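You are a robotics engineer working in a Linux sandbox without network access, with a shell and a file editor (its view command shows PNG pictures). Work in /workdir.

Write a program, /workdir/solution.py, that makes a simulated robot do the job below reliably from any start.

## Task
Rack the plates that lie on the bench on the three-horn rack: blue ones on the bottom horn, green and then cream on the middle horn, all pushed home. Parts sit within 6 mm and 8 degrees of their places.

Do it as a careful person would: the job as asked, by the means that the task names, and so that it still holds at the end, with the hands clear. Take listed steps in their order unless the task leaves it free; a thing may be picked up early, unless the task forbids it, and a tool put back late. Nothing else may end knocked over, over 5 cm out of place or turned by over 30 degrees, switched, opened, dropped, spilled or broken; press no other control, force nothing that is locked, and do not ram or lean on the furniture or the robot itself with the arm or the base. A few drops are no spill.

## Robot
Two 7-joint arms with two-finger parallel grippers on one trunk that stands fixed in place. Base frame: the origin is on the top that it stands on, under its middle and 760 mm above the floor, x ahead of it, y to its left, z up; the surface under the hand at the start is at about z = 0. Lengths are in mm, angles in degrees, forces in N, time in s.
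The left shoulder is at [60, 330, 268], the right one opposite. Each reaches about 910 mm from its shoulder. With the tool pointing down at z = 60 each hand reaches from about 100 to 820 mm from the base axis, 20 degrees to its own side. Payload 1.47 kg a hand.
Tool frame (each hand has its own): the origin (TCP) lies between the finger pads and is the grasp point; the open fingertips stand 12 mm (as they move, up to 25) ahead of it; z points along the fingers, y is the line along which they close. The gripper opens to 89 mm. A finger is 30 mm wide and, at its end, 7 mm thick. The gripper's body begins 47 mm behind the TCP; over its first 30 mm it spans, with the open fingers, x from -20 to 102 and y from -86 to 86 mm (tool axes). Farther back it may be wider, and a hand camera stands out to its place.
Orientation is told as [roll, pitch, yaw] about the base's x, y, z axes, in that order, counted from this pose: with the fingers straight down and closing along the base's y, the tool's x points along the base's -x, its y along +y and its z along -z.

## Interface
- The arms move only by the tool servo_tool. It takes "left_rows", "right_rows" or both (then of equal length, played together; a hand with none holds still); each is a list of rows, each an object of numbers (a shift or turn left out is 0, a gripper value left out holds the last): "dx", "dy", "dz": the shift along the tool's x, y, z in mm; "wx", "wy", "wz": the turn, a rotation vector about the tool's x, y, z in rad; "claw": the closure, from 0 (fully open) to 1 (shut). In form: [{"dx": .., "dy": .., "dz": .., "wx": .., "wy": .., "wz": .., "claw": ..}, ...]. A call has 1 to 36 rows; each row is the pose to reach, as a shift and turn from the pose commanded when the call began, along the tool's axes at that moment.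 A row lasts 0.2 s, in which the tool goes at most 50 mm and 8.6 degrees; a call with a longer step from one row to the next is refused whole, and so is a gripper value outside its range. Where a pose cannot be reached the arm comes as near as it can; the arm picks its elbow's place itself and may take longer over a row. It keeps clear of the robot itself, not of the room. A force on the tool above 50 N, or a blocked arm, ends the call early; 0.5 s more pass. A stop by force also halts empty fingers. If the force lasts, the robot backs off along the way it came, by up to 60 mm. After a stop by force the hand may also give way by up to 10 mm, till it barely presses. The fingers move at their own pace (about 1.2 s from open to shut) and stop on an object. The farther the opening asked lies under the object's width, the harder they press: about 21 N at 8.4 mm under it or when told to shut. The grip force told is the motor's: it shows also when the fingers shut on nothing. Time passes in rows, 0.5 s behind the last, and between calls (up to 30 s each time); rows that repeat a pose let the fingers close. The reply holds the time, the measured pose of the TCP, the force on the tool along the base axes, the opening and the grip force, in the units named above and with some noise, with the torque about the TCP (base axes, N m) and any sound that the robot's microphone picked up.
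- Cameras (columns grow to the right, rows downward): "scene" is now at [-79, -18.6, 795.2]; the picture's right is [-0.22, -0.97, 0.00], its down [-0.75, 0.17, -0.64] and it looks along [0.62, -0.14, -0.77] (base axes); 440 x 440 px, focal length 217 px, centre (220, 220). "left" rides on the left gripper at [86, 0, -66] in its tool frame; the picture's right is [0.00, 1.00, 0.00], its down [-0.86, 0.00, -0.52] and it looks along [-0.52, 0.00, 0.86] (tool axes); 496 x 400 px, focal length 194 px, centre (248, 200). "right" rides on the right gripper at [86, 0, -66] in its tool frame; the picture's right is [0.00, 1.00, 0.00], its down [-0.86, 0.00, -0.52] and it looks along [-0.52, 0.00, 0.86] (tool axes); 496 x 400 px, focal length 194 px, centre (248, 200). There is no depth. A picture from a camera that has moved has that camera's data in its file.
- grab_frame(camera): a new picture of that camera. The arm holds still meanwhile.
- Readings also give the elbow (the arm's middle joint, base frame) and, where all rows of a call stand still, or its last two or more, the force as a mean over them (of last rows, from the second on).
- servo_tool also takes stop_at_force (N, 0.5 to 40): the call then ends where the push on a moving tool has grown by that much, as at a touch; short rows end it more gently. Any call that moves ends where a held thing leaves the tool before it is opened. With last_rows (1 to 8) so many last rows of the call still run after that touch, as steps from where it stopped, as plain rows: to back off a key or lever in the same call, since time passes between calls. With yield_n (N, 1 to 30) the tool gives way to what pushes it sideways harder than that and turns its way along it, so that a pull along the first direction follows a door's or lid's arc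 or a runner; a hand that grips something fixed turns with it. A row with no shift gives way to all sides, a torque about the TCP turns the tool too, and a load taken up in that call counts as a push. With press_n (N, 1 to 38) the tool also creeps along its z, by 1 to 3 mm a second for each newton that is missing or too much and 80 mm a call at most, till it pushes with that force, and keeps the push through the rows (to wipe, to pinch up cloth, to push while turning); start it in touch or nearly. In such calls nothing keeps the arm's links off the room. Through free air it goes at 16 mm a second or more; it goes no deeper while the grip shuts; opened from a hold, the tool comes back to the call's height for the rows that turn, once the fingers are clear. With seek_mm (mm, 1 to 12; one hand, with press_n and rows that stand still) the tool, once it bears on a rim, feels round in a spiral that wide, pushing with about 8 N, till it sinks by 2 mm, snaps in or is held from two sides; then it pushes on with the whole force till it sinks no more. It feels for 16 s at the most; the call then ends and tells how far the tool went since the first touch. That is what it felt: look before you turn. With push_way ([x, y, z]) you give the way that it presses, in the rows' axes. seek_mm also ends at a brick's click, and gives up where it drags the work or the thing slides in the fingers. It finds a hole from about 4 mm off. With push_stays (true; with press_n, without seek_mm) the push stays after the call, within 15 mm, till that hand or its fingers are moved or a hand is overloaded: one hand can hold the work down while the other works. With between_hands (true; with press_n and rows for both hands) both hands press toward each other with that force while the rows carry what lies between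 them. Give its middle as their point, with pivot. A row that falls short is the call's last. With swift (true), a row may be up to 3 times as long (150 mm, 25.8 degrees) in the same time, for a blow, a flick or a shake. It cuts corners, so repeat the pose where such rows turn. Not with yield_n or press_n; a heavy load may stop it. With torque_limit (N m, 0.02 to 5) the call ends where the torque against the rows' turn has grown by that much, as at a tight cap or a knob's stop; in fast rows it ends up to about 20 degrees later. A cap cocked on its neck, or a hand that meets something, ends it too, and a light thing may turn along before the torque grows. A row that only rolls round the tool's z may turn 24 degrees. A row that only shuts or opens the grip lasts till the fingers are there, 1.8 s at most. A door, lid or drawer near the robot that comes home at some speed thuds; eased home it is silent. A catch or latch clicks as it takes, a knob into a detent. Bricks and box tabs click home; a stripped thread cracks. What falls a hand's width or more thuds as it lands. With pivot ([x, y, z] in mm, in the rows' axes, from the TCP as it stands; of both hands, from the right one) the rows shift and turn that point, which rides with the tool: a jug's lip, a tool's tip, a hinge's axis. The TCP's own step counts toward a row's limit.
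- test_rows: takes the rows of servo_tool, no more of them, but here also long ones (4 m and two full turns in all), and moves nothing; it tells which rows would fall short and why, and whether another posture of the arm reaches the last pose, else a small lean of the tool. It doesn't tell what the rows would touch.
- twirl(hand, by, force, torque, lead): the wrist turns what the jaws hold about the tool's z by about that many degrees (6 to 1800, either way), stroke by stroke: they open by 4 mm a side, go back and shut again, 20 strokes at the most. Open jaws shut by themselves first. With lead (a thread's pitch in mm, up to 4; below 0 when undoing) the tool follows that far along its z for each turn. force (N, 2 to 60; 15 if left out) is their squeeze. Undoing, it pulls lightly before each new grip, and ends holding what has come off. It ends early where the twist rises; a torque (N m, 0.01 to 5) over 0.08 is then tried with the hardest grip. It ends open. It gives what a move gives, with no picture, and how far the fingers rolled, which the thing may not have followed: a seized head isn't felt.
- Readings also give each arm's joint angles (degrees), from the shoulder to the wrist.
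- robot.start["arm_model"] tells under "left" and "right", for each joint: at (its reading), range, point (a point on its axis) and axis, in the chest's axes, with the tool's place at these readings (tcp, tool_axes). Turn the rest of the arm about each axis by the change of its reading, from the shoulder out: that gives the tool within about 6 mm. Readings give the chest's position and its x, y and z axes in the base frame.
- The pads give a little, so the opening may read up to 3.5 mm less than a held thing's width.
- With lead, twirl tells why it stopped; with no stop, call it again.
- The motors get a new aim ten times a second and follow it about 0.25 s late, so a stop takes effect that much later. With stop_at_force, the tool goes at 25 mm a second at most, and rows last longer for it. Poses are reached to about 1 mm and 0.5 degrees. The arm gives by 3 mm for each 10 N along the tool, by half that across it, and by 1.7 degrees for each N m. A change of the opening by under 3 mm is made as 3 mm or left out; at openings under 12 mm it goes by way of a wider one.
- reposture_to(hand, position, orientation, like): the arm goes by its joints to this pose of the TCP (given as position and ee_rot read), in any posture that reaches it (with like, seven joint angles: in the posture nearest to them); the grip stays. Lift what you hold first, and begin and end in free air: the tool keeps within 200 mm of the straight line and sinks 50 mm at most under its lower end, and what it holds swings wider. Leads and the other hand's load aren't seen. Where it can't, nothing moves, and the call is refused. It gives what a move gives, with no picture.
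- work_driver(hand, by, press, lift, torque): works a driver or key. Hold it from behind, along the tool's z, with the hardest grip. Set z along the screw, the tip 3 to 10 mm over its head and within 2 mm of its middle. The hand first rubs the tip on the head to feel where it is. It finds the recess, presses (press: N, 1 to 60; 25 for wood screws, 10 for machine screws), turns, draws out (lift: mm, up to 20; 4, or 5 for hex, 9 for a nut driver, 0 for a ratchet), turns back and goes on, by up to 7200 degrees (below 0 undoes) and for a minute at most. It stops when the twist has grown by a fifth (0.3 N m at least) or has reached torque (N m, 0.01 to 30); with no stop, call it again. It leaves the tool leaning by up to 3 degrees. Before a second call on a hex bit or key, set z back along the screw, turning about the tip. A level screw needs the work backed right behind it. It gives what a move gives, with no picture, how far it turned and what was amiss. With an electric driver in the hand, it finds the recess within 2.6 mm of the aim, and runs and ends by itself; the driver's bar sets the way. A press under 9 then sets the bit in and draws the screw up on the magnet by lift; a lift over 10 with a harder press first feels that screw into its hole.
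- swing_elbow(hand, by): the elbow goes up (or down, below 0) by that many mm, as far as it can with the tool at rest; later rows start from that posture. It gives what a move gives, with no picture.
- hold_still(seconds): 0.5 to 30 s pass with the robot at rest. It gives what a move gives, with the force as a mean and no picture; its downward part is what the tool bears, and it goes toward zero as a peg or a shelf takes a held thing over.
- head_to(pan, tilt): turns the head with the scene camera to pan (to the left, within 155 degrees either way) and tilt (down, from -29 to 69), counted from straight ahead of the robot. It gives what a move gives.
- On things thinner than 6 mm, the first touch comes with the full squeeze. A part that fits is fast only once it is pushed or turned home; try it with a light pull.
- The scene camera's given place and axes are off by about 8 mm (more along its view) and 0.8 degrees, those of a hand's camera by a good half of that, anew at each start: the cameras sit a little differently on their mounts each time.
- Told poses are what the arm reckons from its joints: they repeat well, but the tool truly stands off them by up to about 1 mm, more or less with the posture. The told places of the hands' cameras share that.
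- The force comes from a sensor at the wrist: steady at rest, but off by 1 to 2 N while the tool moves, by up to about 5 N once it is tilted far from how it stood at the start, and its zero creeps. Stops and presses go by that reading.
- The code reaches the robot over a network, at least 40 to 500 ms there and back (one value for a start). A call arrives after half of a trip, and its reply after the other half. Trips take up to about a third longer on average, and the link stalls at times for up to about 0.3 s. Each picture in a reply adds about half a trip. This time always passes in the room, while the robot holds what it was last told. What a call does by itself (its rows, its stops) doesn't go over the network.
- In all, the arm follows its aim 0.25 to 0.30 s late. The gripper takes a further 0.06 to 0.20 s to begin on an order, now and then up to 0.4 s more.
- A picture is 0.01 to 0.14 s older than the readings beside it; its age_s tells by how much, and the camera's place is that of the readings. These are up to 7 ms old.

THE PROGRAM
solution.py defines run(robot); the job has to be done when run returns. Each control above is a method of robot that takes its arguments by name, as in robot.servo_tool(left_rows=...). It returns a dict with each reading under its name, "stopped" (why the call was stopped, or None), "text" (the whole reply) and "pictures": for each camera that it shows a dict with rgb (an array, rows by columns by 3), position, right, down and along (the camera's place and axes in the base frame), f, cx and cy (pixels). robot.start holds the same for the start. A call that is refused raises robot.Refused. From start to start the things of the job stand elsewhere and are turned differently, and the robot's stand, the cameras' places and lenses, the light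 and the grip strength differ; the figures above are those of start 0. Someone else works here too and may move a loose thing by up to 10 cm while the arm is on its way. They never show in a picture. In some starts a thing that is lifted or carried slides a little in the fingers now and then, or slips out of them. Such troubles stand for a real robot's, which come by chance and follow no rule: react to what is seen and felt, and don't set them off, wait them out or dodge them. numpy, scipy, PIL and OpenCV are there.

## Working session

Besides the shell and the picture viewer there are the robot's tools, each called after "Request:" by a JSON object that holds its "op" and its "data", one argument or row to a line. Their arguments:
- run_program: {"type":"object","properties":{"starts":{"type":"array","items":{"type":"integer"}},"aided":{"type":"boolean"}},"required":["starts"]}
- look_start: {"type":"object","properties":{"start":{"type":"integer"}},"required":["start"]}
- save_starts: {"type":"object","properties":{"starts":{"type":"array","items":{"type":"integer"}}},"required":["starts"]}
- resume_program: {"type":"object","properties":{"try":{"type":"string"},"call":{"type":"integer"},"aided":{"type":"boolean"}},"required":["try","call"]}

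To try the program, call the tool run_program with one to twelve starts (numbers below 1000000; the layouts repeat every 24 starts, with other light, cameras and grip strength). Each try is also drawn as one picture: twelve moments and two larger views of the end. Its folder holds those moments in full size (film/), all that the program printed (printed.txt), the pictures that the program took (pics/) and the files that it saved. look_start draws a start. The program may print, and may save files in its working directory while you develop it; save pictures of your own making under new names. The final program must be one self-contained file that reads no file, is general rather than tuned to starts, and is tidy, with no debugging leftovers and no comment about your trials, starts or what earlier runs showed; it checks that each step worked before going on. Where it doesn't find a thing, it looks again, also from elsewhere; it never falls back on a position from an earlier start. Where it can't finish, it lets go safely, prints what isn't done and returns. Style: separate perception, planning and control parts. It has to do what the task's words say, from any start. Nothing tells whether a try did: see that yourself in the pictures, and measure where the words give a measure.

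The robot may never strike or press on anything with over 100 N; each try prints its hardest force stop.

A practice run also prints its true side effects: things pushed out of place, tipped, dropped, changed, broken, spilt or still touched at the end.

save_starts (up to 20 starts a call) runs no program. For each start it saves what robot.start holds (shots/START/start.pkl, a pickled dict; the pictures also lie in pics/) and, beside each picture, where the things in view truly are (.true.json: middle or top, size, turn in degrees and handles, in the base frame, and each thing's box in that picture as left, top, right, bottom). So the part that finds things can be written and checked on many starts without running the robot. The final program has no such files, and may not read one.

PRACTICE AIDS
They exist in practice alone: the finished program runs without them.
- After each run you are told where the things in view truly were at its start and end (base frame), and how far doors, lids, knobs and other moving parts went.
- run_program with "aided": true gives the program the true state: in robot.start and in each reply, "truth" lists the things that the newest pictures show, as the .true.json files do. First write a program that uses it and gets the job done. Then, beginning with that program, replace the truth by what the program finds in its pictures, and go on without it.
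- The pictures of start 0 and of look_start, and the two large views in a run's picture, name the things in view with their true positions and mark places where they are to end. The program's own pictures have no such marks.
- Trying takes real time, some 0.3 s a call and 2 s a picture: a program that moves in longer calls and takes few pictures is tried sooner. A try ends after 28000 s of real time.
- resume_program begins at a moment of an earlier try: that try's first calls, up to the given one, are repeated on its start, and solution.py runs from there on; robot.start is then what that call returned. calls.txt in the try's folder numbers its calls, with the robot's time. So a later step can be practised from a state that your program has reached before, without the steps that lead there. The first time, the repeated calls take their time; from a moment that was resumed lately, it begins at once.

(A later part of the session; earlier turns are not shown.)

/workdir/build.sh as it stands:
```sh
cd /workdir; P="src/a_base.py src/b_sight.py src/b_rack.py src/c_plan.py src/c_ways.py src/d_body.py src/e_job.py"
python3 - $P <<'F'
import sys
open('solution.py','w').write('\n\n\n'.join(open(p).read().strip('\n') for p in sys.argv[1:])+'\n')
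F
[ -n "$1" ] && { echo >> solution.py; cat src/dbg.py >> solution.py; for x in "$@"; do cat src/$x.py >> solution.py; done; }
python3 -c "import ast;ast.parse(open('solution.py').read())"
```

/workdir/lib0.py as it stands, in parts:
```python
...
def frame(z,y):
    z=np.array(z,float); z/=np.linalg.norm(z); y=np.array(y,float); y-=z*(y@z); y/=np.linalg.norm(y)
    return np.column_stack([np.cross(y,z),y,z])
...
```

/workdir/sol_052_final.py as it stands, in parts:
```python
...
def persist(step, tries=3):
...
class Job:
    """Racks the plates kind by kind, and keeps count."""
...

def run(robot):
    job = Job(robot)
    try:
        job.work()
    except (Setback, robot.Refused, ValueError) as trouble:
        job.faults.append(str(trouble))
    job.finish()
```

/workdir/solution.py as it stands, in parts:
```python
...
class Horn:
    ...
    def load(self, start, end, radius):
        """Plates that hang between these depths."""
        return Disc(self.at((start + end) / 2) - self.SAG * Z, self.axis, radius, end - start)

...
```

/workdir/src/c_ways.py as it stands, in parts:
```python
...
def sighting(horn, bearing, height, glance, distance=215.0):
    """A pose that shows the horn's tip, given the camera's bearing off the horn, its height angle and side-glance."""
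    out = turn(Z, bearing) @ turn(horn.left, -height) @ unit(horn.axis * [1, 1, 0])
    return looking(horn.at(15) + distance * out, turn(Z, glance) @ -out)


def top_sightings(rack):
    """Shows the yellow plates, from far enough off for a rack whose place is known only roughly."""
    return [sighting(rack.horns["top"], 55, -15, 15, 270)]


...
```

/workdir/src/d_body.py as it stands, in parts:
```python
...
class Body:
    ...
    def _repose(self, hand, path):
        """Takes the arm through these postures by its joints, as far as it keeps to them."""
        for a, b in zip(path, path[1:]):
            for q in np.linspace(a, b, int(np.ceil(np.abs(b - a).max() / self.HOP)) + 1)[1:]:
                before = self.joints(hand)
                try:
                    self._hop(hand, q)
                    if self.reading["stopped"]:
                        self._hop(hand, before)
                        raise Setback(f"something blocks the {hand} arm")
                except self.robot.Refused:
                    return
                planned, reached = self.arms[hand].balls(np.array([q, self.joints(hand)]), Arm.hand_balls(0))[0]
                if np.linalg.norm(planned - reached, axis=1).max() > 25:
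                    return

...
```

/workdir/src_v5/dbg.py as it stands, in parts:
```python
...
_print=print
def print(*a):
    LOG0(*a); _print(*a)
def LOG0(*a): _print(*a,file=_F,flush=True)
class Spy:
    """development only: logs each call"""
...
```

```bash
cd /workdir && cp -r src src_v6 && python3 - <<'E'
p='src/c_ways.py'; s=open(p).read()
s=s.replace('''    """Shows the yellow plates, from far enough off for a rack whose place is known only roughly."""
    return [sighting(rack.horns["top"], 55, -15, 15, 270)]''','''    """These show the yellow plates, from far enough off for a rack whose place is known only roughly."""
    return [sighting(rack.horns["top"], bearing, -15, glance, 270) for bearing, glance in ((72, 10), (55, 15))]''')
open(p,'w').write(s)
p='src/d_body.py'; s=open(p).read()
s=s.replace('f"something blocks the {hand} arm"','f"the {hand} arm was stopped on its way"')
open(p,'w').write(s)
open('src/x_only.py','w').write('''
def run(robot):
    job=Job(Spy(robot))
    try: persist(job.scout.prepare)
    except Setback as e: _print("SETBACK",e)
    _print("rack",job.scout.rack.frame.p,round(job.scout.rack.yaw,2))
''')
E
diff -r src_v6 src; sh build.sh x_dev x_only
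```

```text
diff -r src_v6/c_ways.py src/c_ways.py
48,49c48,49
<     """Shows the yellow plates, from far enough off for a rack whose place is known only roughly."""
<     return [sighting(rack.horns["top"], 55, -15, 15, 270)]
---
>     """These show the yellow plates, from far enough off for a rack whose place is known only roughly."""
>     return [sighting(rack.horns["top"], bearing, -15, glance, 270) for bearing, glance in ((72, 10), (55, 15))]
diff -r src_v6/d_body.py src/d_body.py
114c114
<                         raise Setback(f"something blocks the {hand} arm")
---
>                         raise Setback(f"the {hand} arm was stopped on its way")
Only in src: x_only.py
```

Request:
{"op": "run_program", "data": {
  "starts": [144,145,146,147,148,149,154,130]
}}

```text
start 144: the program ran to its end; ended at 105 s after 75 calls; force stops 0; side effects: none; picture: runs/054_start144/film.png
truly, at the start (base frame, mm): two-kilo weight plate middle [465.0, -37.0, 10.0], turned 87.0 degrees; two-kilo weight plate middle [475.0, -482.0, 10.0], turned 87.0 degrees; two-kilo weight plate middle [460.0, -251.0, 10.0], turned 90.0 degrees; one-kilo weight plate middle [478.0, 193.0, 8.0], turned 88.0 degrees; one-kilo weight plate middle [661.0, 170.0, 8.0], turned 87.0 degrees; one-kilo weight plate middle [705.0, -191.0, 8.0], turned 94.0 degrees; one-kilo weight plate middle [682.0, -543.0, 8.0], turned 99.0 degrees; half-kilo weight plate middle [468.0, -677.0, 6.0], turned 87.0 degrees; half-kilo weight plate middle [657.0, -22.0, 6.0], turned 91.0 degrees; half-kilo weight plate middle [680.0, -360.0, 6.0], turned 90.0 degrees; half-kilo weight plate middle [676.0, -754.0, 6.0], turned 107.0 degrees; one-and-a-half-kilo weight plate middle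 [248.0, -600.0, 601.0], turned 95.0 degrees; one-and-a-half-kilo weight plate middle [229.0, -600.0, 600.0], turned 92.0 degrees; five-kilo weight plate middle [233.0, -600.0, 145.0], turned 92.0 degrees
truly, at the end (base frame, mm): two-kilo weight plate middle [465.0, -37.0, 10.0], turned 87.0 degrees; two-kilo weight plate middle [475.0, -482.0, 10.0], turned 87.0 degrees; two-kilo weight plate middle [460.0, -251.0, 10.0], turned 90.0 degrees; one-kilo weight plate middle [478.0, 193.0, 8.0], turned 88.0 degrees; one-kilo weight plate middle [661.0, 170.0, 8.0], turned 87.0 degrees; one-kilo weight plate middle [705.0, -191.0, 8.0], turned 94.0 degrees; one-kilo weight plate middle [682.0, -543.0, 8.0], turned 99.0 degrees; half-kilo weight plate middle [468.0, -677.0, 6.0], turned 87.0 degrees; half-kilo weight plate middle [657.0, -22.0, 6.0], turned 91.0 degrees; half-kilo weight plate middle [680.0, -360.0, 6.0], turned 90.0 degrees; five-kilo weight plate middle [233.0, -600.0, 145.0], turned 92.0 degrees; check scale tare button middle [476.0, -825.0, 19.0], slid to -0.0 (shut 0.0, open 2.0); one-and-a-half-kilo weight plate middle [248.0, -600.0, 601.0], turned 95.0 degrees; one-and-a-half-kilo weight plate middle [229.0, -600.0, 600.0], turned 92.0 degrees; check scale middle [390.0, -880.0, 9.0], turned 90.0 degrees
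truly, parts that move: check scale tare button slides from 0 (shut) to 2 (open) mm: -0 at the start, -0 to -0 on the way, -0 at the end
rack [ 375.8 -599.5    0. ] -0.01

start 145: the program ran to its end; ended at 99 s after 75 calls; force stops 0; side effects: none; picture: runs/054_start145/film.png
truly, at the start (base frame, mm): two-kilo weight plate middle [487.0, -30.0, 10.0], turned 89.0 degrees; two-kilo weight plate middle [474.0, -491.0, 10.0], turned 95.0 degrees; two-kilo weight plate middle [470.0, -254.0, 10.0], turned 85.0 degrees; one-kilo weight plate middle [468.0, 179.0, 8.0], turned 97.0 degrees; one-kilo weight plate middle [656.0, 170.0, 8.0], turned 89.0 degrees; one-kilo weight plate middle [692.0, -185.0, 8.0], turned 93.0 degrees; one-kilo weight plate middle [681.0, -539.0, 8.0], turned 84.0 degrees; half-kilo weight plate middle [498.0, -678.0, 6.0], turned 89.0 degrees; half-kilo weight plate middle [680.0, -4.0, 6.0], turned 89.0 degrees; half-kilo weight plate middle [667.0, -359.0, 6.0], turned 85.0 degrees; half-kilo weight plate middle [678.0, -740.0, 6.0], turned 73.0 degrees; one-and-a-half-kilo weight plate middle [248.0, -600.0, 601.0], turned 95.0 degrees; one-and-a-half-kilo weight plate middle [230.0, -600.0, 600.0], turned 92.0 degrees; five-kilo weight plate middle [234.0, -600.0, 145.0], turned 92.0 degrees
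truly, at the end (base frame, mm): two-kilo weight plate middle [487.0, -30.0, 10.0], turned 89.0 degrees; two-kilo weight plate middle [474.0, -491.0, 10.0], turned 95.0 degrees; two-kilo weight plate middle [470.0, -254.0, 10.0], turned 85.0 degrees; one-kilo weight plate middle [468.0, 179.0, 8.0], turned 97.0 degrees; one-kilo weight plate middle [656.0, 170.0, 8.0], turned 89.0 degrees; one-kilo weight plate middle [692.0, -185.0, 8.0], turned 93.0 degrees; one-kilo weight plate middle [681.0, -539.0, 8.0], turned 84.0 degrees; half-kilo weight plate middle [498.0, -678.0, 6.0], turned 89.0 degrees; half-kilo weight plate middle [680.0, -4.0, 6.0], turned 89.0 degrees; half-kilo weight plate middle [667.0, -359.0, 6.0], turned 85.0 degrees; five-kilo weight plate middle [234.0, -600.0, 145.0], turned 92.0 degrees; check scale tare button middle [476.0, -825.0, 19.0], slid to -0.0 (shut 0.0, open 2.0); one-and-a-half-kilo weight plate middle [248.0, -600.0, 601.0], turned 95.0 degrees; one-and-a-half-kilo weight plate middle [230.0, -600.0, 600.0], turned 92.0 degrees; check scale middle [390.0, -880.0, 9.0], turned 90.0 degrees
truly, parts that move: check scale tare button slides from 0 (shut) to 2 (open) mm: -0 at the start, -0 to -0 on the way, -0 at the end
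rack [ 374.9 -599.3    0. ] -0.27

start 146: the program ran to its end; ended at 98 s after 75 calls; force stops 0; side effects: none; picture: runs/054_start146/film.png
truly, at the start (base frame, mm): two-kilo weight plate middle [475.0, -36.0, 10.0], turned 95.0 degrees; two-kilo weight plate middle [469.0, -501.0, 10.0], turned 98.0 degrees; two-kilo weight plate middle [467.0, -275.0, 10.0], turned 90.0 degrees; one-kilo weight plate middle [479.0, 186.0, 8.0], turned 106.0 degrees; one-kilo weight plate middle [685.0, 185.0, 8.0], turned 97.0 degrees; one-kilo weight plate middle [691.0, -182.0, 8.0], turned 83.0 degrees; one-kilo weight plate middle [701.0, -540.0, 8.0], turned 94.0 degrees; half-kilo weight plate middle [478.0, -701.0, 6.0], turned 91.0 degrees; half-kilo weight plate middle [673.0, 1.0, 6.0], turned 94.0 degrees; half-kilo weight plate middle [683.0, -364.0, 6.0], turned 90.0 degrees; half-kilo weight plate middle [667.0, -709.0, 6.0], turned 90.0 degrees; one-and-a-half-kilo weight plate middle [248.0, -600.0, 601.0], turned 95.0 degrees; one-and-a-half-kilo weight plate middle [229.0, -600.0, 600.0], turned 92.0 degrees
truly, at the end (base frame, mm): two-kilo weight plate middle [475.0, -36.0, 10.0], turned 95.0 degrees; two-kilo weight plate middle [469.0, -501.0, 10.0], turned 98.0 degrees; two-kilo weight plate middle [467.0, -275.0, 10.0], turned 90.0 degrees; one-kilo weight plate middle [479.0, 186.0, 8.0], turned 106.0 degrees; one-kilo weight plate middle [685.0, 185.0, 8.0], turned 97.0 degrees; one-kilo weight plate middle [691.0, -182.0, 8.0], turned 83.0 degrees; one-kilo weight plate middle [701.0, -540.0, 8.0], turned 94.0 degrees; half-kilo weight plate middle [478.0, -701.0, 6.0], turned 91.0 degrees; half-kilo weight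 plate middle [673.0, 1.0, 6.0], turned 94.0 degrees; half-kilo weight plate middle [683.0, -364.0, 6.0], turned 90.0 degrees; five-kilo weight plate middle [233.0, -600.0, 145.0], turned 92.0 degrees; check scale tare button middle [476.0, -825.0, 19.0], slid to -0.0 (shut 0.0, open 2.0); one-and-a-half-kilo weight plate middle [248.0, -600.0, 601.0], turned 95.0 degrees; one-and-a-half-kilo weight plate middle [229.0, -600.0, 600.0], turned 92.0 degrees; check scale middle [390.0, -880.0, 9.0], turned 90.0 degrees
truly, parts that move: check scale tare button slides from 0 (shut) to 2 (open) mm: -0 at the start, -0 to -0 on the way, -0 at the end
rack [ 377.6 -600.5    0. ] 0.47

start 147: the program ran to its end; ended at 105 s after 75 calls; force stops 0; side effects: none; picture: runs/054_start147/film.png
truly, at the start (base frame, mm): two-kilo weight plate middle [469.0, -39.0, 10.0], turned 93.0 degrees; two-kilo weight plate middle [486.0, -487.0, 10.0], turned 93.0 degrees; two-kilo weight plate middle [478.0, -261.0, 10.0], turned 94.0 degrees; one-kilo weight plate middle [451.0, 198.0, 8.0], turned 93.0 degrees; one-kilo weight plate middle [671.0, 187.0, 8.0], turned 100.0 degrees; one-kilo weight plate middle [684.0, -176.0, 8.0], turned 86.0 degrees; one-kilo weight plate middle [690.0, -533.0, 8.0], turned 94.0 degrees; half-kilo weight plate middle [481.0, -688.0, 6.0], turned 69.0 degrees; half-kilo weight plate middle [682.0, 5.0, 6.0], turned 89.0 degrees; half-kilo weight plate middle [693.0, -348.0, 6.0], turned 92.0 degrees; half-kilo weight plate middle [684.0, -719.0, 6.0], turned 78.0 degrees; one-and-a-half-kilo weight plate middle [248.0, -600.0, 601.0], turned 95.0 degrees; one-and-a-half-kilo weight plate middle [230.0, -600.0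, 600.0], turned 92.0 degrees; five-kilo weight plate middle [234.0, -600.0, 145.0], turned 92.0 degrees
truly, at the end (base frame, mm): two-kilo weight plate middle [469.0, -39.0, 10.0], turned 93.0 degrees; two-kilo weight plate middle [486.0, -487.0, 10.0], turned 93.0 degrees; two-kilo weight plate middle [478.0, -261.0, 10.0], turned 94.0 degrees; one-kilo weight plate middle [451.0, 198.0, 8.0], turned 93.0 degrees; one-kilo weight plate middle [671.0, 187.0, 8.0], turned 100.0 degrees; one-kilo weight plate middle [684.0, -176.0, 8.0], turned 86.0 degrees; one-kilo weight plate middle [690.0, -533.0, 8.0], turned 94.0 degrees; half-kilo weight plate middle [481.0, -688.0, 6.0], turned 69.0 degrees; half-kilo weight plate middle [682.0, 5.0, 6.0], turned 89.0 degrees; half-kilo weight plate middle [693.0, -348.0, 6.0], turned 92.0 degrees; five-kilo weight plate middle [234.0, -600.0, 145.0], turned 92.0 degrees; check scale tare button middle [476.0, -825.0, 19.0], slid to -0.0 (shut 0.0, open 2.0); one-and-a-half-kilo weight plate middle [248.0, -600.0, 601.0], turned 95.0 degrees; one-and-a-half-kilo weight plate middle [230.0, -600.0, 600.0], turned 92.0 degrees; check scale middle [390.0, -880.0, 9.0], turned 90.0 degrees
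truly, parts that move: check scale tare button slides from 0 (shut) to 2 (open) mm: -0 at the start, -0 to -0 on the way, -0 at the end
rack [ 377.3 -599.6    0. ] 0.57

start 148: the program ran to its end; ended at 91 s after 75 calls; force stops 0; side effects: none; picture: runs/054_start148/film.png
truly, at the start (base frame, mm): two-kilo weight plate middle [472.0, -39.0, 10.0], turned 85.0 degrees; two-kilo weight plate middle [448.0, -513.0, 10.0], turned 90.0 degrees; two-kilo weight plate middle [452.0, -276.0, 10.0], turned 84.0 degrees; one-kilo weight plate middle [461.0, 203.0, 8.0], turned 123.0 degrees; one-kilo weight plate middle [702.0, 209.0, 8.0], turned 82.0 degrees; one-kilo weight plate middle [682.0, -182.0, 8.0], turned 98.0 degrees; one-kilo weight plate middle [678.0, -554.0, 8.0], turned 86.0 degrees; half-kilo weight plate middle [493.0, -703.0, 6.0], turned 98.0 degrees; half-kilo weight plate middle [712.0, 5.0, 6.0], turned 94.0 degrees; half-kilo weight plate middle [668.0, -366.0, 6.0], turned 86.0 degrees; half-kilo weight plate middle [681.0, -728.0, 6.0], turned 92.0 degrees; one-and-a-half-kilo weight plate middle [248.0, -600.0, 601.0], turned 95.0 degrees; one-and-a-half-kilo weight plate middle [229.0, -600.0, 600.0], turned 92.0 degrees
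truly, at the end (base frame, mm): two-kilo weight plate middle [472.0, -39.0, 10.0], turned 85.0 degrees; two-kilo weight plate middle [448.0, -513.0, 10.0], turned 90.0 degrees; two-kilo weight plate middle [452.0, -276.0, 10.0], turned 84.0 degrees; one-kilo weight plate middle [461.0, 203.0, 8.0], turned 123.0 degrees; one-kilo weight plate middle [702.0, 209.0, 8.0], turned 82.0 degrees; one-kilo weight plate middle [682.0, -182.0, 8.0], turned 98.0 degrees; one-kilo weight plate middle [678.0, -554.0, 8.0], turned 86.0 degrees; half-kilo weight plate middle [493.0, -703.0, 6.0], turned 98.0 degrees; half-kilo weight plate middle [712.0, 5.0, 6.0], turned 94.0 degrees; half-kilo weight plate middle [668.0, -366.0, 6.0], turned 86.0 degrees; five-kilo weight plate middle [233.0, -600.0, 145.0], turned 92.0 degrees; check scale tare button middle [476.0, -825.0, 19.0], slid to -0.0 (shut 0.0, open 2.0); one-and-a-half-kilo weight plate middle [248.0, -600.0, 601.0], turned 95.0 degrees; one-and-a-half-kilo weight plate middle [229.0, -600.0, 600.0], turned 92.0 degrees; check scale middle [390.0, -880.0, 9.0], turned 90.0 degrees
truly, parts that move: check scale tare button slides from 0 (shut) to 2 (open) mm: -0 at the start, -0 to -0 on the way, -0 at the end
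rack [ 377.7 -600.3    0. ] 0.07

start 149: the program ran to its end; ended at 87 s after 75 calls; force stops 0; side effects: none; picture: runs/054_start149/film.png
truly, at the start (base frame, mm): two-kilo weight plate middle [425.0, -40.0, 10.0], turned 90.0 degrees; two-kilo weight plate middle [418.0, -495.0, 10.0], turned 96.0 degrees; two-kilo weight plate middle [419.0, -260.0, 10.0], turned 95.0 degrees; one-kilo weight plate middle [424.0, 181.0, 8.0], turned 106.0 degrees; one-kilo weight plate middle [654.0, 164.0, 8.0], turned 90.0 degrees; one-kilo weight plate middle [637.0, -183.0, 8.0], turned 92.0 degrees; one-kilo weight plate middle [623.0, -551.0, 8.0], turned 92.0 degrees; half-kilo weight plate middle [452.0, -705.0, 6.0], turned 95.0 degrees; half-kilo weight plate middle [648.0, -6.0, 6.0], turned 94.0 degrees; half-kilo weight plate middle [616.0, -361.0, 6.0], turned 92.0 degrees; half-kilo weight plate middle [638.0, -740.0, 6.0], turned 63.0 degrees; one-and-a-half-kilo weight plate middle [198.0, -600.0, 601.0], turned 95.0 degrees; one-and-a-half-kilo weight plate middle [179.0, -600.0, 600.0], turned 92.0 degrees; five-kilo weight plate middle [183.0, -600.0, 145.0], turned 92.0 degrees
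truly, at the end (base frame, mm): two-kilo weight plate middle [425.0, -40.0, 10.0], turned 90.0 degrees; two-kilo weight plate middle [418.0, -495.0, 10.0], turned 96.0 degrees; two-kilo weight plate middle [419.0, -260.0, 10.0], turned 95.0 degrees; one-kilo weight plate middle [424.0, 181.0, 8.0], turned 106.0 degrees; one-kilo weight plate middle [654.0, 164.0, 8.0], turned 90.0 degrees; one-kilo weight plate middle [637.0, -183.0, 8.0], turned 92.0 degrees; one-kilo weight plate middle [623.0, -551.0, 8.0], turned 92.0 degrees; half-kilo weight plate middle [452.0, -705.0, 6.0], turned 95.0 degrees; half-kilo weight plate middle [648.0, -6.0, 6.0], turned 94.0 degrees; half-kilo weight plate middle [616.0, -361.0, 6.0], turned 92.0 degrees; five-kilo weight plate middle [183.0, -600.0, 145.0], turned 92.0 degrees; check scale tare button middle [426.0, -825.0, 19.0], slid to -0.0 (shut 0.0, open 2.0); one-and-a-half-kilo weight plate middle [198.0, -600.0, 601.0], turned 95.0 degrees; one-and-a-half-kilo weight plate middle [179.0, -600.0, 600.0], turned 92.0 degrees; check scale middle [340.0, -880.0, 9.0], turned 90.0 degrees
truly, parts that move: check scale tare button slides from 0 (shut) to 2 (open) mm: -0 at the start, -0 to -0 on the way, -0 at the end
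rack [ 326.7 -600.4    0. ] 0.52

start 154: the program ran to its end; ended at 103 s after 83 calls; force stops 0; side effects: none; picture: runs/054_start154/film.png
truly, at the start (base frame, mm): two-kilo weight plate middle [506.0, -31.0, 10.0], turned 93.0 degrees; two-kilo weight plate middle [519.0, -489.0, 10.0], turned 99.0 degrees; two-kilo weight plate middle [524.0, -256.0, 10.0], turned 87.0 degrees; one-kilo weight plate middle [509.0, 181.0, 8.0], turned 88.0 degrees; one-kilo weight plate middle [728.0, 208.0, 8.0], turned 112.0 degrees; one-kilo weight plate middle [751.0, -185.0, 8.0], turned 89.0 degrees; one-kilo weight plate middle [733.0, -548.0, 8.0], turned 96.0 degrees; half-kilo weight plate middle [529.0, -696.0, 6.0], turned 95.0 degrees; half-kilo weight plate middle [719.0, -13.0, 6.0], turned 83.0 degrees; half-kilo weight plate middle [717.0, -355.0, 6.0], turned 93.0 degrees; half-kilo weight plate middle [745.0, -736.0, 6.0], turned 83.0 degrees; one-and-a-half-kilo weight plate middle [280.0, -600.0, 600.0], turned 92.0 degrees; one-and-a-half-kilo weight plate middle [298.0, -600.0, 601.0], turned 95.0 degrees; five-kilo weight plate middle [284.0, -600.0, 145.0], turned 92.0 degrees; loading pin middle [80.0, -875.0, 105.0], turned 110.0 degrees; check scale middle [440.0, -880.0, 9.0], turned 90.0 degrees
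truly, at the end (base frame, mm): two-kilo weight plate middle [506.0, -31.0, 10.0], turned 93.0 degrees; two-kilo weight plate middle [519.0, -489.0, 10.0], turned 99.0 degrees; two-kilo weight plate middle [524.0, -256.0, 10.0], turned 87.0 degrees; one-kilo weight plate middle [509.0, 181.0, 8.0], turned 88.0 degrees; one-kilo weight plate middle [728.0, 208.0, 8.0], turned 112.0 degrees; one-kilo weight plate middle [751.0, -185.0, 8.0], turned 89.0 degrees; one-kilo weight plate middle [733.0, -548.0, 8.0], turned 96.0 degrees; half-kilo weight plate middle [529.0, -696.0, 6.0], turned 95.0 degrees; half-kilo weight plate middle [719.0, -13.0, 6.0], turned 83.0 degrees; half-kilo weight plate middle [717.0, -355.0, 6.0], turned 93.0 degrees; five-kilo weight plate middle [284.0, -600.0, 145.0], turned 92.0 degrees; check scale tare button middle [526.0, -825.0, 19.0], slid to -0.0 (shut 0.0, open 2.0); one-and-a-half-kilo weight plate middle [298.0, -600.0, 601.0], turned 95.0 degrees; one-and-a-half-kilo weight plate middle [280.0, -600.0, 600.0], turned 92.0 degrees; check scale middle [440.0, -880.0, 9.0], turned 90.0 degrees
truly, parts that move: check scale tare button slides from 0 (shut) to 2 (open) mm: -0 at the start, -0 to -0 on the way, -0 at the end
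rack [ 426.3 -598.9    0. ] 0.72

start 130: the program ran to its end; ended at 104 s after 80 calls; force stops 0; side effects: none; picture: runs/054_start130/film.png
truly, at the start (base frame, mm): two-kilo weight plate middle [506.0, -31.0, 10.0], turned 93.0 degrees; two-kilo weight plate middle [519.0, -489.0, 10.0], turned 99.0 degrees; two-kilo weight plate middle [524.0, -256.0, 10.0], turned 87.0 degrees; one-kilo weight plate middle [509.0, 181.0, 8.0], turned 88.0 degrees; one-kilo weight plate middle [728.0, 208.0, 8.0], turned 112.0 degrees; one-kilo weight plate middle [751.0, -185.0, 8.0], turned 89.0 degrees; one-kilo weight plate middle [733.0, -548.0, 8.0], turned 96.0 degrees; half-kilo weight plate middle [529.0, -696.0, 6.0], turned 95.0 degrees; half-kilo weight plate middle [719.0, -13.0, 6.0], turned 83.0 degrees; half-kilo weight plate middle [717.0, -355.0, 6.0], turned 93.0 degrees; half-kilo weight plate middle [745.0, -736.0, 6.0], turned 83.0 degrees; one-and-a-half-kilo weight plate middle [298.0, -600.0, 601.0], turned 95.0 degrees; one-and-a-half-kilo weight plate middle [280.0, -600.0, 600.0], turned 92.0 degrees
truly, at the end (base frame, mm): two-kilo weight plate middle [506.0, -31.0, 10.0], turned 93.0 degrees; two-kilo weight plate middle [519.0, -489.0, 10.0], turned 99.0 degrees; two-kilo weight plate middle [524.0, -256.0, 10.0], turned 87.0 degrees; one-kilo weight plate middle [509.0, 181.0, 8.0], turned 88.0 degrees; one-kilo weight plate middle [728.0, 208.0, 8.0], turned 112.0 degrees; one-kilo weight plate middle [751.0, -185.0, 8.0], turned 89.0 degrees; one-kilo weight plate middle [733.0, -548.0, 8.0], turned 96.0 degrees; half-kilo weight plate middle [529.0, -696.0, 6.0], turned 95.0 degrees; half-kilo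 weight plate middle [719.0, -13.0, 6.0], turned 83.0 degrees; half-kilo weight plate middle [717.0, -355.0, 6.0], turned 93.0 degrees; five-kilo weight plate middle [284.0, -600.0, 145.0], turned 92.0 degrees; check scale tare button middle [526.0, -825.0, 19.0], slid to -0.0 (shut 0.0, open 2.0); one-and-a-half-kilo weight plate middle [298.0, -600.0, 601.0], turned 95.0 degrees; one-and-a-half-kilo weight plate middle [280.0, -600.0, 600.0], turned 92.0 degrees; check scale middle [440.0, -880.0, 9.0], turned 90.0 degrees
truly, parts that move: check scale tare button slides from 0 (shut) to 2 (open) mm: -0 at the start, -0 to -0 on the way, -0 at the end
rack [ 428.5 -599.7    0. ] 0.55
```

```bash
cd /workdir && for s in 154 130; do echo == $s; sed -n '/#5[0-9] /,$p' runs/054_start$s/calls.log | grep -v "hold_" | cut -c1-190 | sed -e 's/F\[[^]]*\] T\[[^]]*\] //' | head -34; done; grep -c REFUSED runs/054*/calls.log
```

```text
== 154
  #50 repos r t66.2 p[585.1,-279.2,261.3] e[-11.2,-20.5,74.2] g88.8/0.1 q[15,-2,-15,119,22,47,96]  
  #51 repos r t67.9 p[571.5,-357.7,375.3] e[-26.9,-7.0,109.2] g88.8/0.1 q[-28,-10,16,111,25,60,52]  
  #52 repos r t69.5 p[540.9,-403.4,437.8] e[-19.7,14.8,142.0] g88.8/0.1 q[-61,-18,38,104,28,72,8]  
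  #53 repos r t71.2 p[530.1,-440.2,420.6] e[0.0,13.0,179.9] g88.8/0.1 q[-97,-24,63,96,29,84,-34]  
  #55 grab_frame {'camera': 'right'}
  #56 repos r t76.8 p[498.3,-492.2,521.5] e[41.9,-23.3,-149.6] g88.8/0.0 q[-87,-31,61,94,-13,76,-62]  
  #57 repos r t78.5 p[449.9,-491.3,573.4] e[30.3,-57.5,-131.1] g88.8/0.1 q[-47,-12,48,90,-54,101,-75]  
  REFUSED reposture_to it found no way there; nothing moved
  REFUSED reposture_to it found no way there; nothing moved
  #58 repos r t80.2 p[463.6,-485.2,598.2] e[20.8,-72.5,-120.0] g88.8/0.0 q[-20,-3,32,88,-73,111,-82]  
  #59 repos r t81.8 p[493.1,-420.4,626.4] e[164.4,-89.1,97.7] g88.8/0.0 q[14,6,9,86,-91,121,-89]  
  #61 grab_frame {'camera': 'right'}
  #62 repos r t84.5 p[549.0,-452.3,626.2] e[-170.5,-89.0,60.7] g88.8/0.0 q[19,29,-7,55,-92,123,-98]  
  #64 grab_frame {'camera': 'right'}
@@ rack [ 426.  -599.9    0. ] 0.04 [(True, 132.0), (True, 158.0), (True, 121.0)]
  #65 repos r t87.8 p[503.3,-472.3,575.9] e[-7.2,-82.3,-93.9] g88.8/0.0 q[18,7,-3,86,-80,115,-85]  
  #66 repos r t89.2 p[421.8,-476.2,471.8] e[-0.6,-71.0,-94.1] g88.8/0.0 q[22,-16,-6,117,-68,106,-72]  
  #68 grab_frame {'camera': 'right'}
  #69 repos r t92.1 p[490.5,-476.1,387.5] e[179.1,-73.9,70.6] g88.8/0.0 q[27,23,-16,107,-78,121,-53]  
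  #71 grab_frame {'camera': 'right'}
  #72 repos r t94.8 p[525.3,-519.2,428.1] e[8.7,-88.4,-130.4] g88.8/0.0 q[18,30,-18,80,-68,120,-68]  
  #73 repos r t96.2 p[544.6,-566.4,471.9] e[-0.2,-71.0,-124.8] g88.8/0.1 q[8,37,-18,52,-59,118,-82]  
  #75 grab_frame {'camera': 'right'}
  #76 repos r t99.0 p[542.0,-593.5,252.3] e[-0.3,-61.1,-124.8] g88.8/0.1 q[8,34,-21,83,-43,94,-59]  
  #78 grab_frame {'camera': 'right'}
  #79 repos r t101.8 p[480.2,-515.0,252.5] e[0.3,-60.8,-120.0] g88.8/0.0 q[17,17,-18,106,-46,94,-50]  
  #81 grab_frame {'camera': 'right'}
@@ rack [ 426.3 -598.9    0. ] 0.72 [(True, 132.0), (True, 158.0), (True, 121.0)]
@@ mounts [-2.51, -2.78, -7.34, 0.56, 0.23, 0.19] [0.05, -0.33, 10.39, -0.03, 0.2, -0.43]
== 130
  #50 repos r t66.1 p[585.2,-271.3,246.5] e[-10.3,-18.9,74.8] g88.8/0.1 q[17,0,-16,119,20,47,96]  
  #51 repos r t67.9 p[578.6,-347.4,348.4] e[-24.2,-7.1,110.2] g88.8/0.0 q[-24,-7,15,112,23,59,53]  
  #52 repos r t69.6 p[550.7,-401.1,414.5] e[-18.5,12.6,142.5] g88.8/0.0 q[-56,-14,36,104,23,70,12]  
  #53 repos r t71.4 p[530.0,-439.8,420.2] e[0.1,13.0,-180.0] g88.8/0.0 q[-88,-19,60,97,23,82,-29]  
  #55 grab_frame {'camera': 'right'}
  #56 repos r t77.3 p[465.6,-454.4,431.7] e[15.1,-19.4,-145.4] g88.8/0.1 q[-58,-10,49,93,-17,96,-49]  
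  #57 repos r t78.9 p[462.0,-480.3,507.6] e[15.4,-56.3,-122.6] g88.8/0.0 q[-38,-2,46,90,-55,110,-69]  
  #58 repos r t80.7 p[491.1,-417.4,626.7] e[178.6,-89.2,83.6] g88.8/0.1 q[-11,7,37,86,-94,124,-89]  
  #60 grab_frame {'camera': 'right'}
  #61 repos r t83.7 p[547.5,-449.0,626.6] e[-177.5,-89.0,67.8] g88.8/0.1 q[6,29,16,56,-104,129,-98]  
  #63 grab_frame {'camera': 'right'}
@@ rack [ 427.7 -600.8    0. ] -0.16 [(True, 132.0), (True, 158.0), (True, 121.0)]
  #64 repos r t87.0 p[510.8,-454.7,587.3] e[-12.9,-85.7,-85.6] g88.8/0.1 q[8,7,11,86,-85,117,-86]  
  #65 repos r t88.7 p[423.5,-477.4,471.9] e[-0.4,-71.1,-94.6] g88.8/0.0 q[10,-16,4,117,-66,104,-73]  
  #67 grab_frame {'camera': 'right'}
  #68 repos r t91.8 p[493.2,-477.1,386.9] e[179.6,-74.2,70.3] g88.8/0.0 q[17,22,-5,107,-80,124,-53]  
  #70 grab_frame {'camera': 'right'}
  #71 repos r t94.7 p[527.6,-522.8,425.8] e[-12.4,-88.2,-109.7] g88.8/0.0 q[10,30,-7,78,-72,123,-68]  
  #72 repos r t96.1 p[546.8,-568.3,471.8] e[-0.8,-70.9,-124.3] g88.8/0.0 q[3,37,-8,50,-65,121,-82]  
  #74 grab_frame {'camera': 'right'}
  #75 repos r t99.1 p[543.9,-595.6,252.4] e[0.3,-61.2,-125.5] g88.8/0.2 q[4,34,-17,82,-45,95,-58]  
  #77 grab_frame {'camera': 'right'}
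  #78 repos r t102.1 p[482.0,-517.0,252.7] e[0.3,-61.0,-120.3] g88.8/0.0 q[12,18,-13,105,-47,95,-49]  
  #80 grab_frame {'camera': 'right'}
@@ rack [ 428.5 -599.7    0. ] 0.55 [(True, 132.0), (True, 158.0), (True, 121.0)]
@@ mounts [-2.98, -0.11, 2.16, -0.29, 0.04, 0.08] [-0.14, -2.75, -0.78, -0.19, -0.62, 0.33]
runs/054_start130/calls.log:0
runs/054_start144/calls.log:0
runs/054_start145/calls.log:0
runs/054_start146/calls.log:0
runs/054_start147/calls.log:0
runs/054_start148/calls.log:0
runs/054_start149/calls.log:0
runs/054_start154/calls.log:2
```

```bash
cd /workdir && sh build.sh && wc -l solution.py && python3 - <<'E'
import json
t=json.load(open('/workdir/shots/0/pics/000_scene.true.json'))
print(t.keys())
for it in t['things']: print({k:v for k,v in it.items() if k!='box'})
E
ls start0 start0/pics
```

```text
1708 solution.py
dict_keys(['time_s', 'things'])
{'name': 'two-kilo weight plate', 'centre': [465.0, -37.0, 10.0], 'size': [190.0, 190.0, 19.0], 'yaw': 87.0, 'tilt': 0, 'foot_top_z': [0.0, 19.0]}
{'name': 'two-kilo weight plate', 'centre': [475.0, -482.0, 10.0], 'size': [190.0, 190.0, 19.0], 'yaw': 87.0, 'tilt': 0, 'foot_top_z': [0.0, 19.0]}
{'name': 'two-kilo weight plate', 'centre': [460.0, -251.0, 10.0], 'size': [190.0, 190.0, 19.0], 'yaw': 90.0, 'tilt': 0, 'foot_top_z': [0.0, 19.0]}
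{'name': 'one-kilo weight plate', 'centre': [478.0, 193.0, 8.0], 'size': [160.0, 160.0, 15.0], 'yaw': 88.0, 'tilt': 0, 'foot_top_z': [0.0, 15.0]}
{'name': 'one-kilo weight plate', 'centre': [661.0, 170.0, 8.0], 'size': [160.0, 160.0, 15.0], 'yaw': 87.0, 'tilt': 0, 'foot_top_z': [0.0, 15.0]}
{'name': 'one-kilo weight plate', 'centre': [705.0, -191.0, 8.0], 'size': [160.0, 160.0, 15.0], 'yaw': 94.0, 'tilt': 0, 'foot_top_z': [0.0, 15.0]}
{'name': 'one-kilo weight plate', 'centre': [682.0, -543.0, 8.0], 'size': [160.0, 160.0, 15.0], 'yaw': 99.0, 'tilt': 0, 'foot_top_z': [0.0, 15.0]}
{'name': 'half-kilo weight plate', 'centre': [468.0, -677.0, 6.0], 'size': [135.0, 135.0, 12.0], 'yaw': 87.0, 'tilt': 0, 'foot_top_z': [0.0, 13.0]}
{'name': 'half-kilo weight plate', 'centre': [657.0, -22.0, 6.0], 'size': [135.0, 135.0, 12.0], 'yaw': 91.0, 'tilt': 0, 'foot_top_z': [0.0, 13.0]}
{'name': 'half-kilo weight plate', 'centre': [680.0, -360.0, 6.0], 'size': [135.0, 135.0, 12.0], 'yaw': 90.0, 'tilt': 0, 'foot_top_z': [0.0, 13.0]}
{'name': 'half-kilo weight plate', 'centre': [676.0, -754.0, 6.0], 'size': [135.0, 135.0, 12.0], 'yaw': 107.0, 'tilt': 0, 'foot_top_z': [0.0, 13.0]}
{'name': 'one-and-a-half-kilo weight plate', 'centre': [248.0, -600.0, 601.0], 'size': [175.0, 175.0, 18.0], 'yaw': 95.0, 'tilt': 87, 'foot_top_z': [481.0, 721.0]}
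{'name': 'one-and-a-half-kilo weight plate', 'centre': [229.0, -600.0, 600.0], 'size': [175.0, 175.0, 18.0], 'yaw': 92.0, 'tilt': 87, 'foot_top_z': [480.0, 720.0]}
{'name': 'five-kilo weight plate', 'centre': [233.0, -600.0, 145.0], 'size': [230.0, 230.0, 26.0], 'yaw': 92.0, 'tilt': 87, 'foot_top_z': [-13.0, 302.0]}
start0:
pics

start0/pics:
000_left.json
000_left.png
000_right.json
000_right.png
000_scene.json
000_scene.png
```

View /workdir/runs/052_start153/film.png

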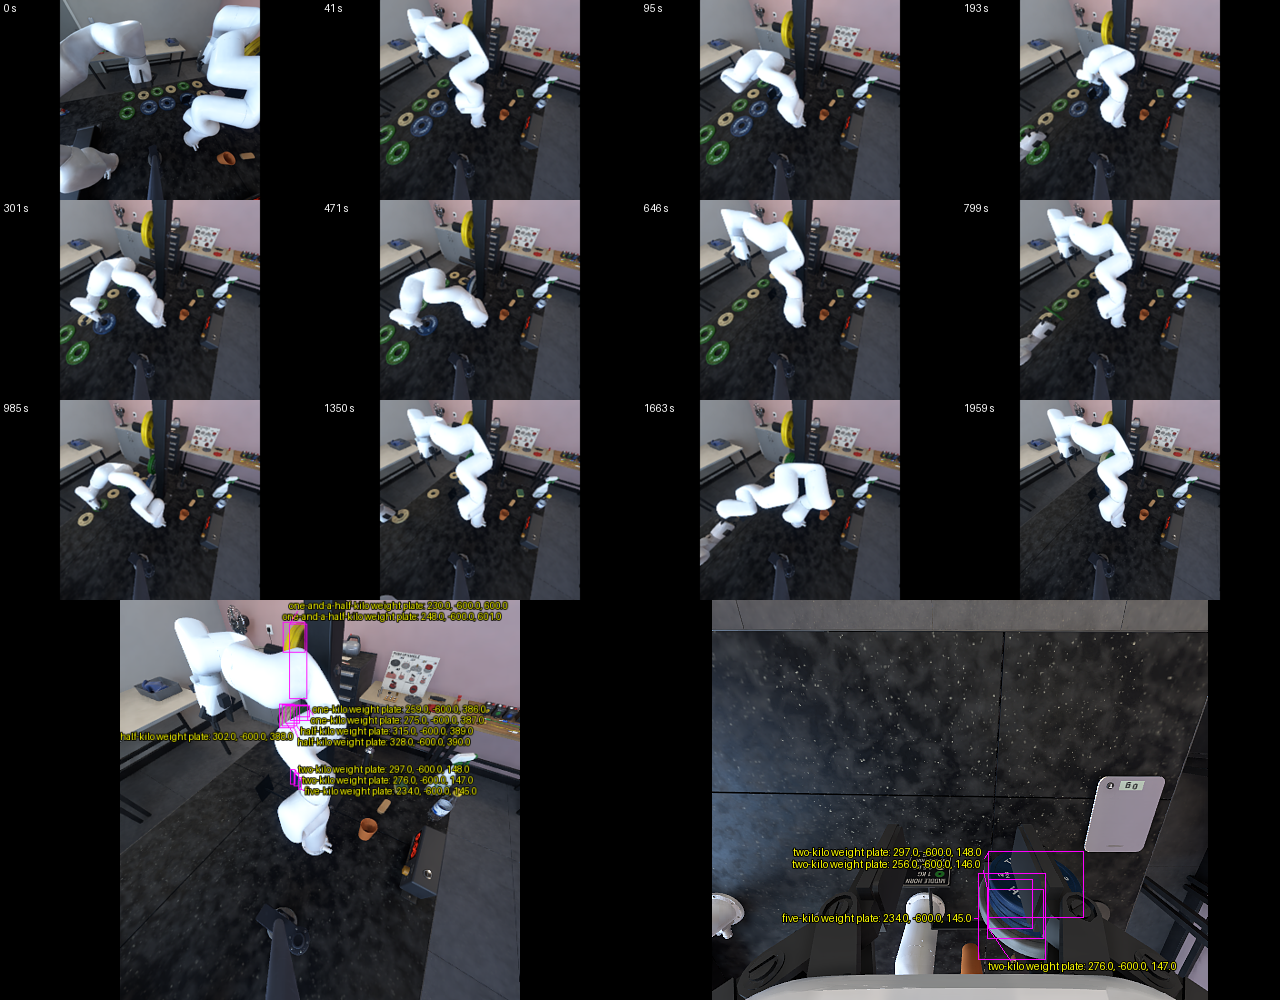

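```bash
cd /workdir && sh build.sh && cp solution.py sol_055_final.py && diff sol_052_final.py solution.py; grep -c "Spy\|LOG0\|open(" solution.py
```

```text
844,845c844,845
<     """Shows the yellow plates, from far enough off for a rack whose place is known only roughly."""
<     return [sighting(rack.horns["top"], 55, -15, 15, 270)]
---
>     """These show the yellow plates, from far enough off for a rack whose place is known only roughly."""
>     return [sighting(rack.horns["top"], bearing, -15, glance, 270) for bearing, glance in ((72, 10), (55, 15))]
1158c1158
<                         raise Setback(f"something blocks the {hand} arm")
---
>                         raise Setback(f"the {hand} arm was stopped on its way")
0
```

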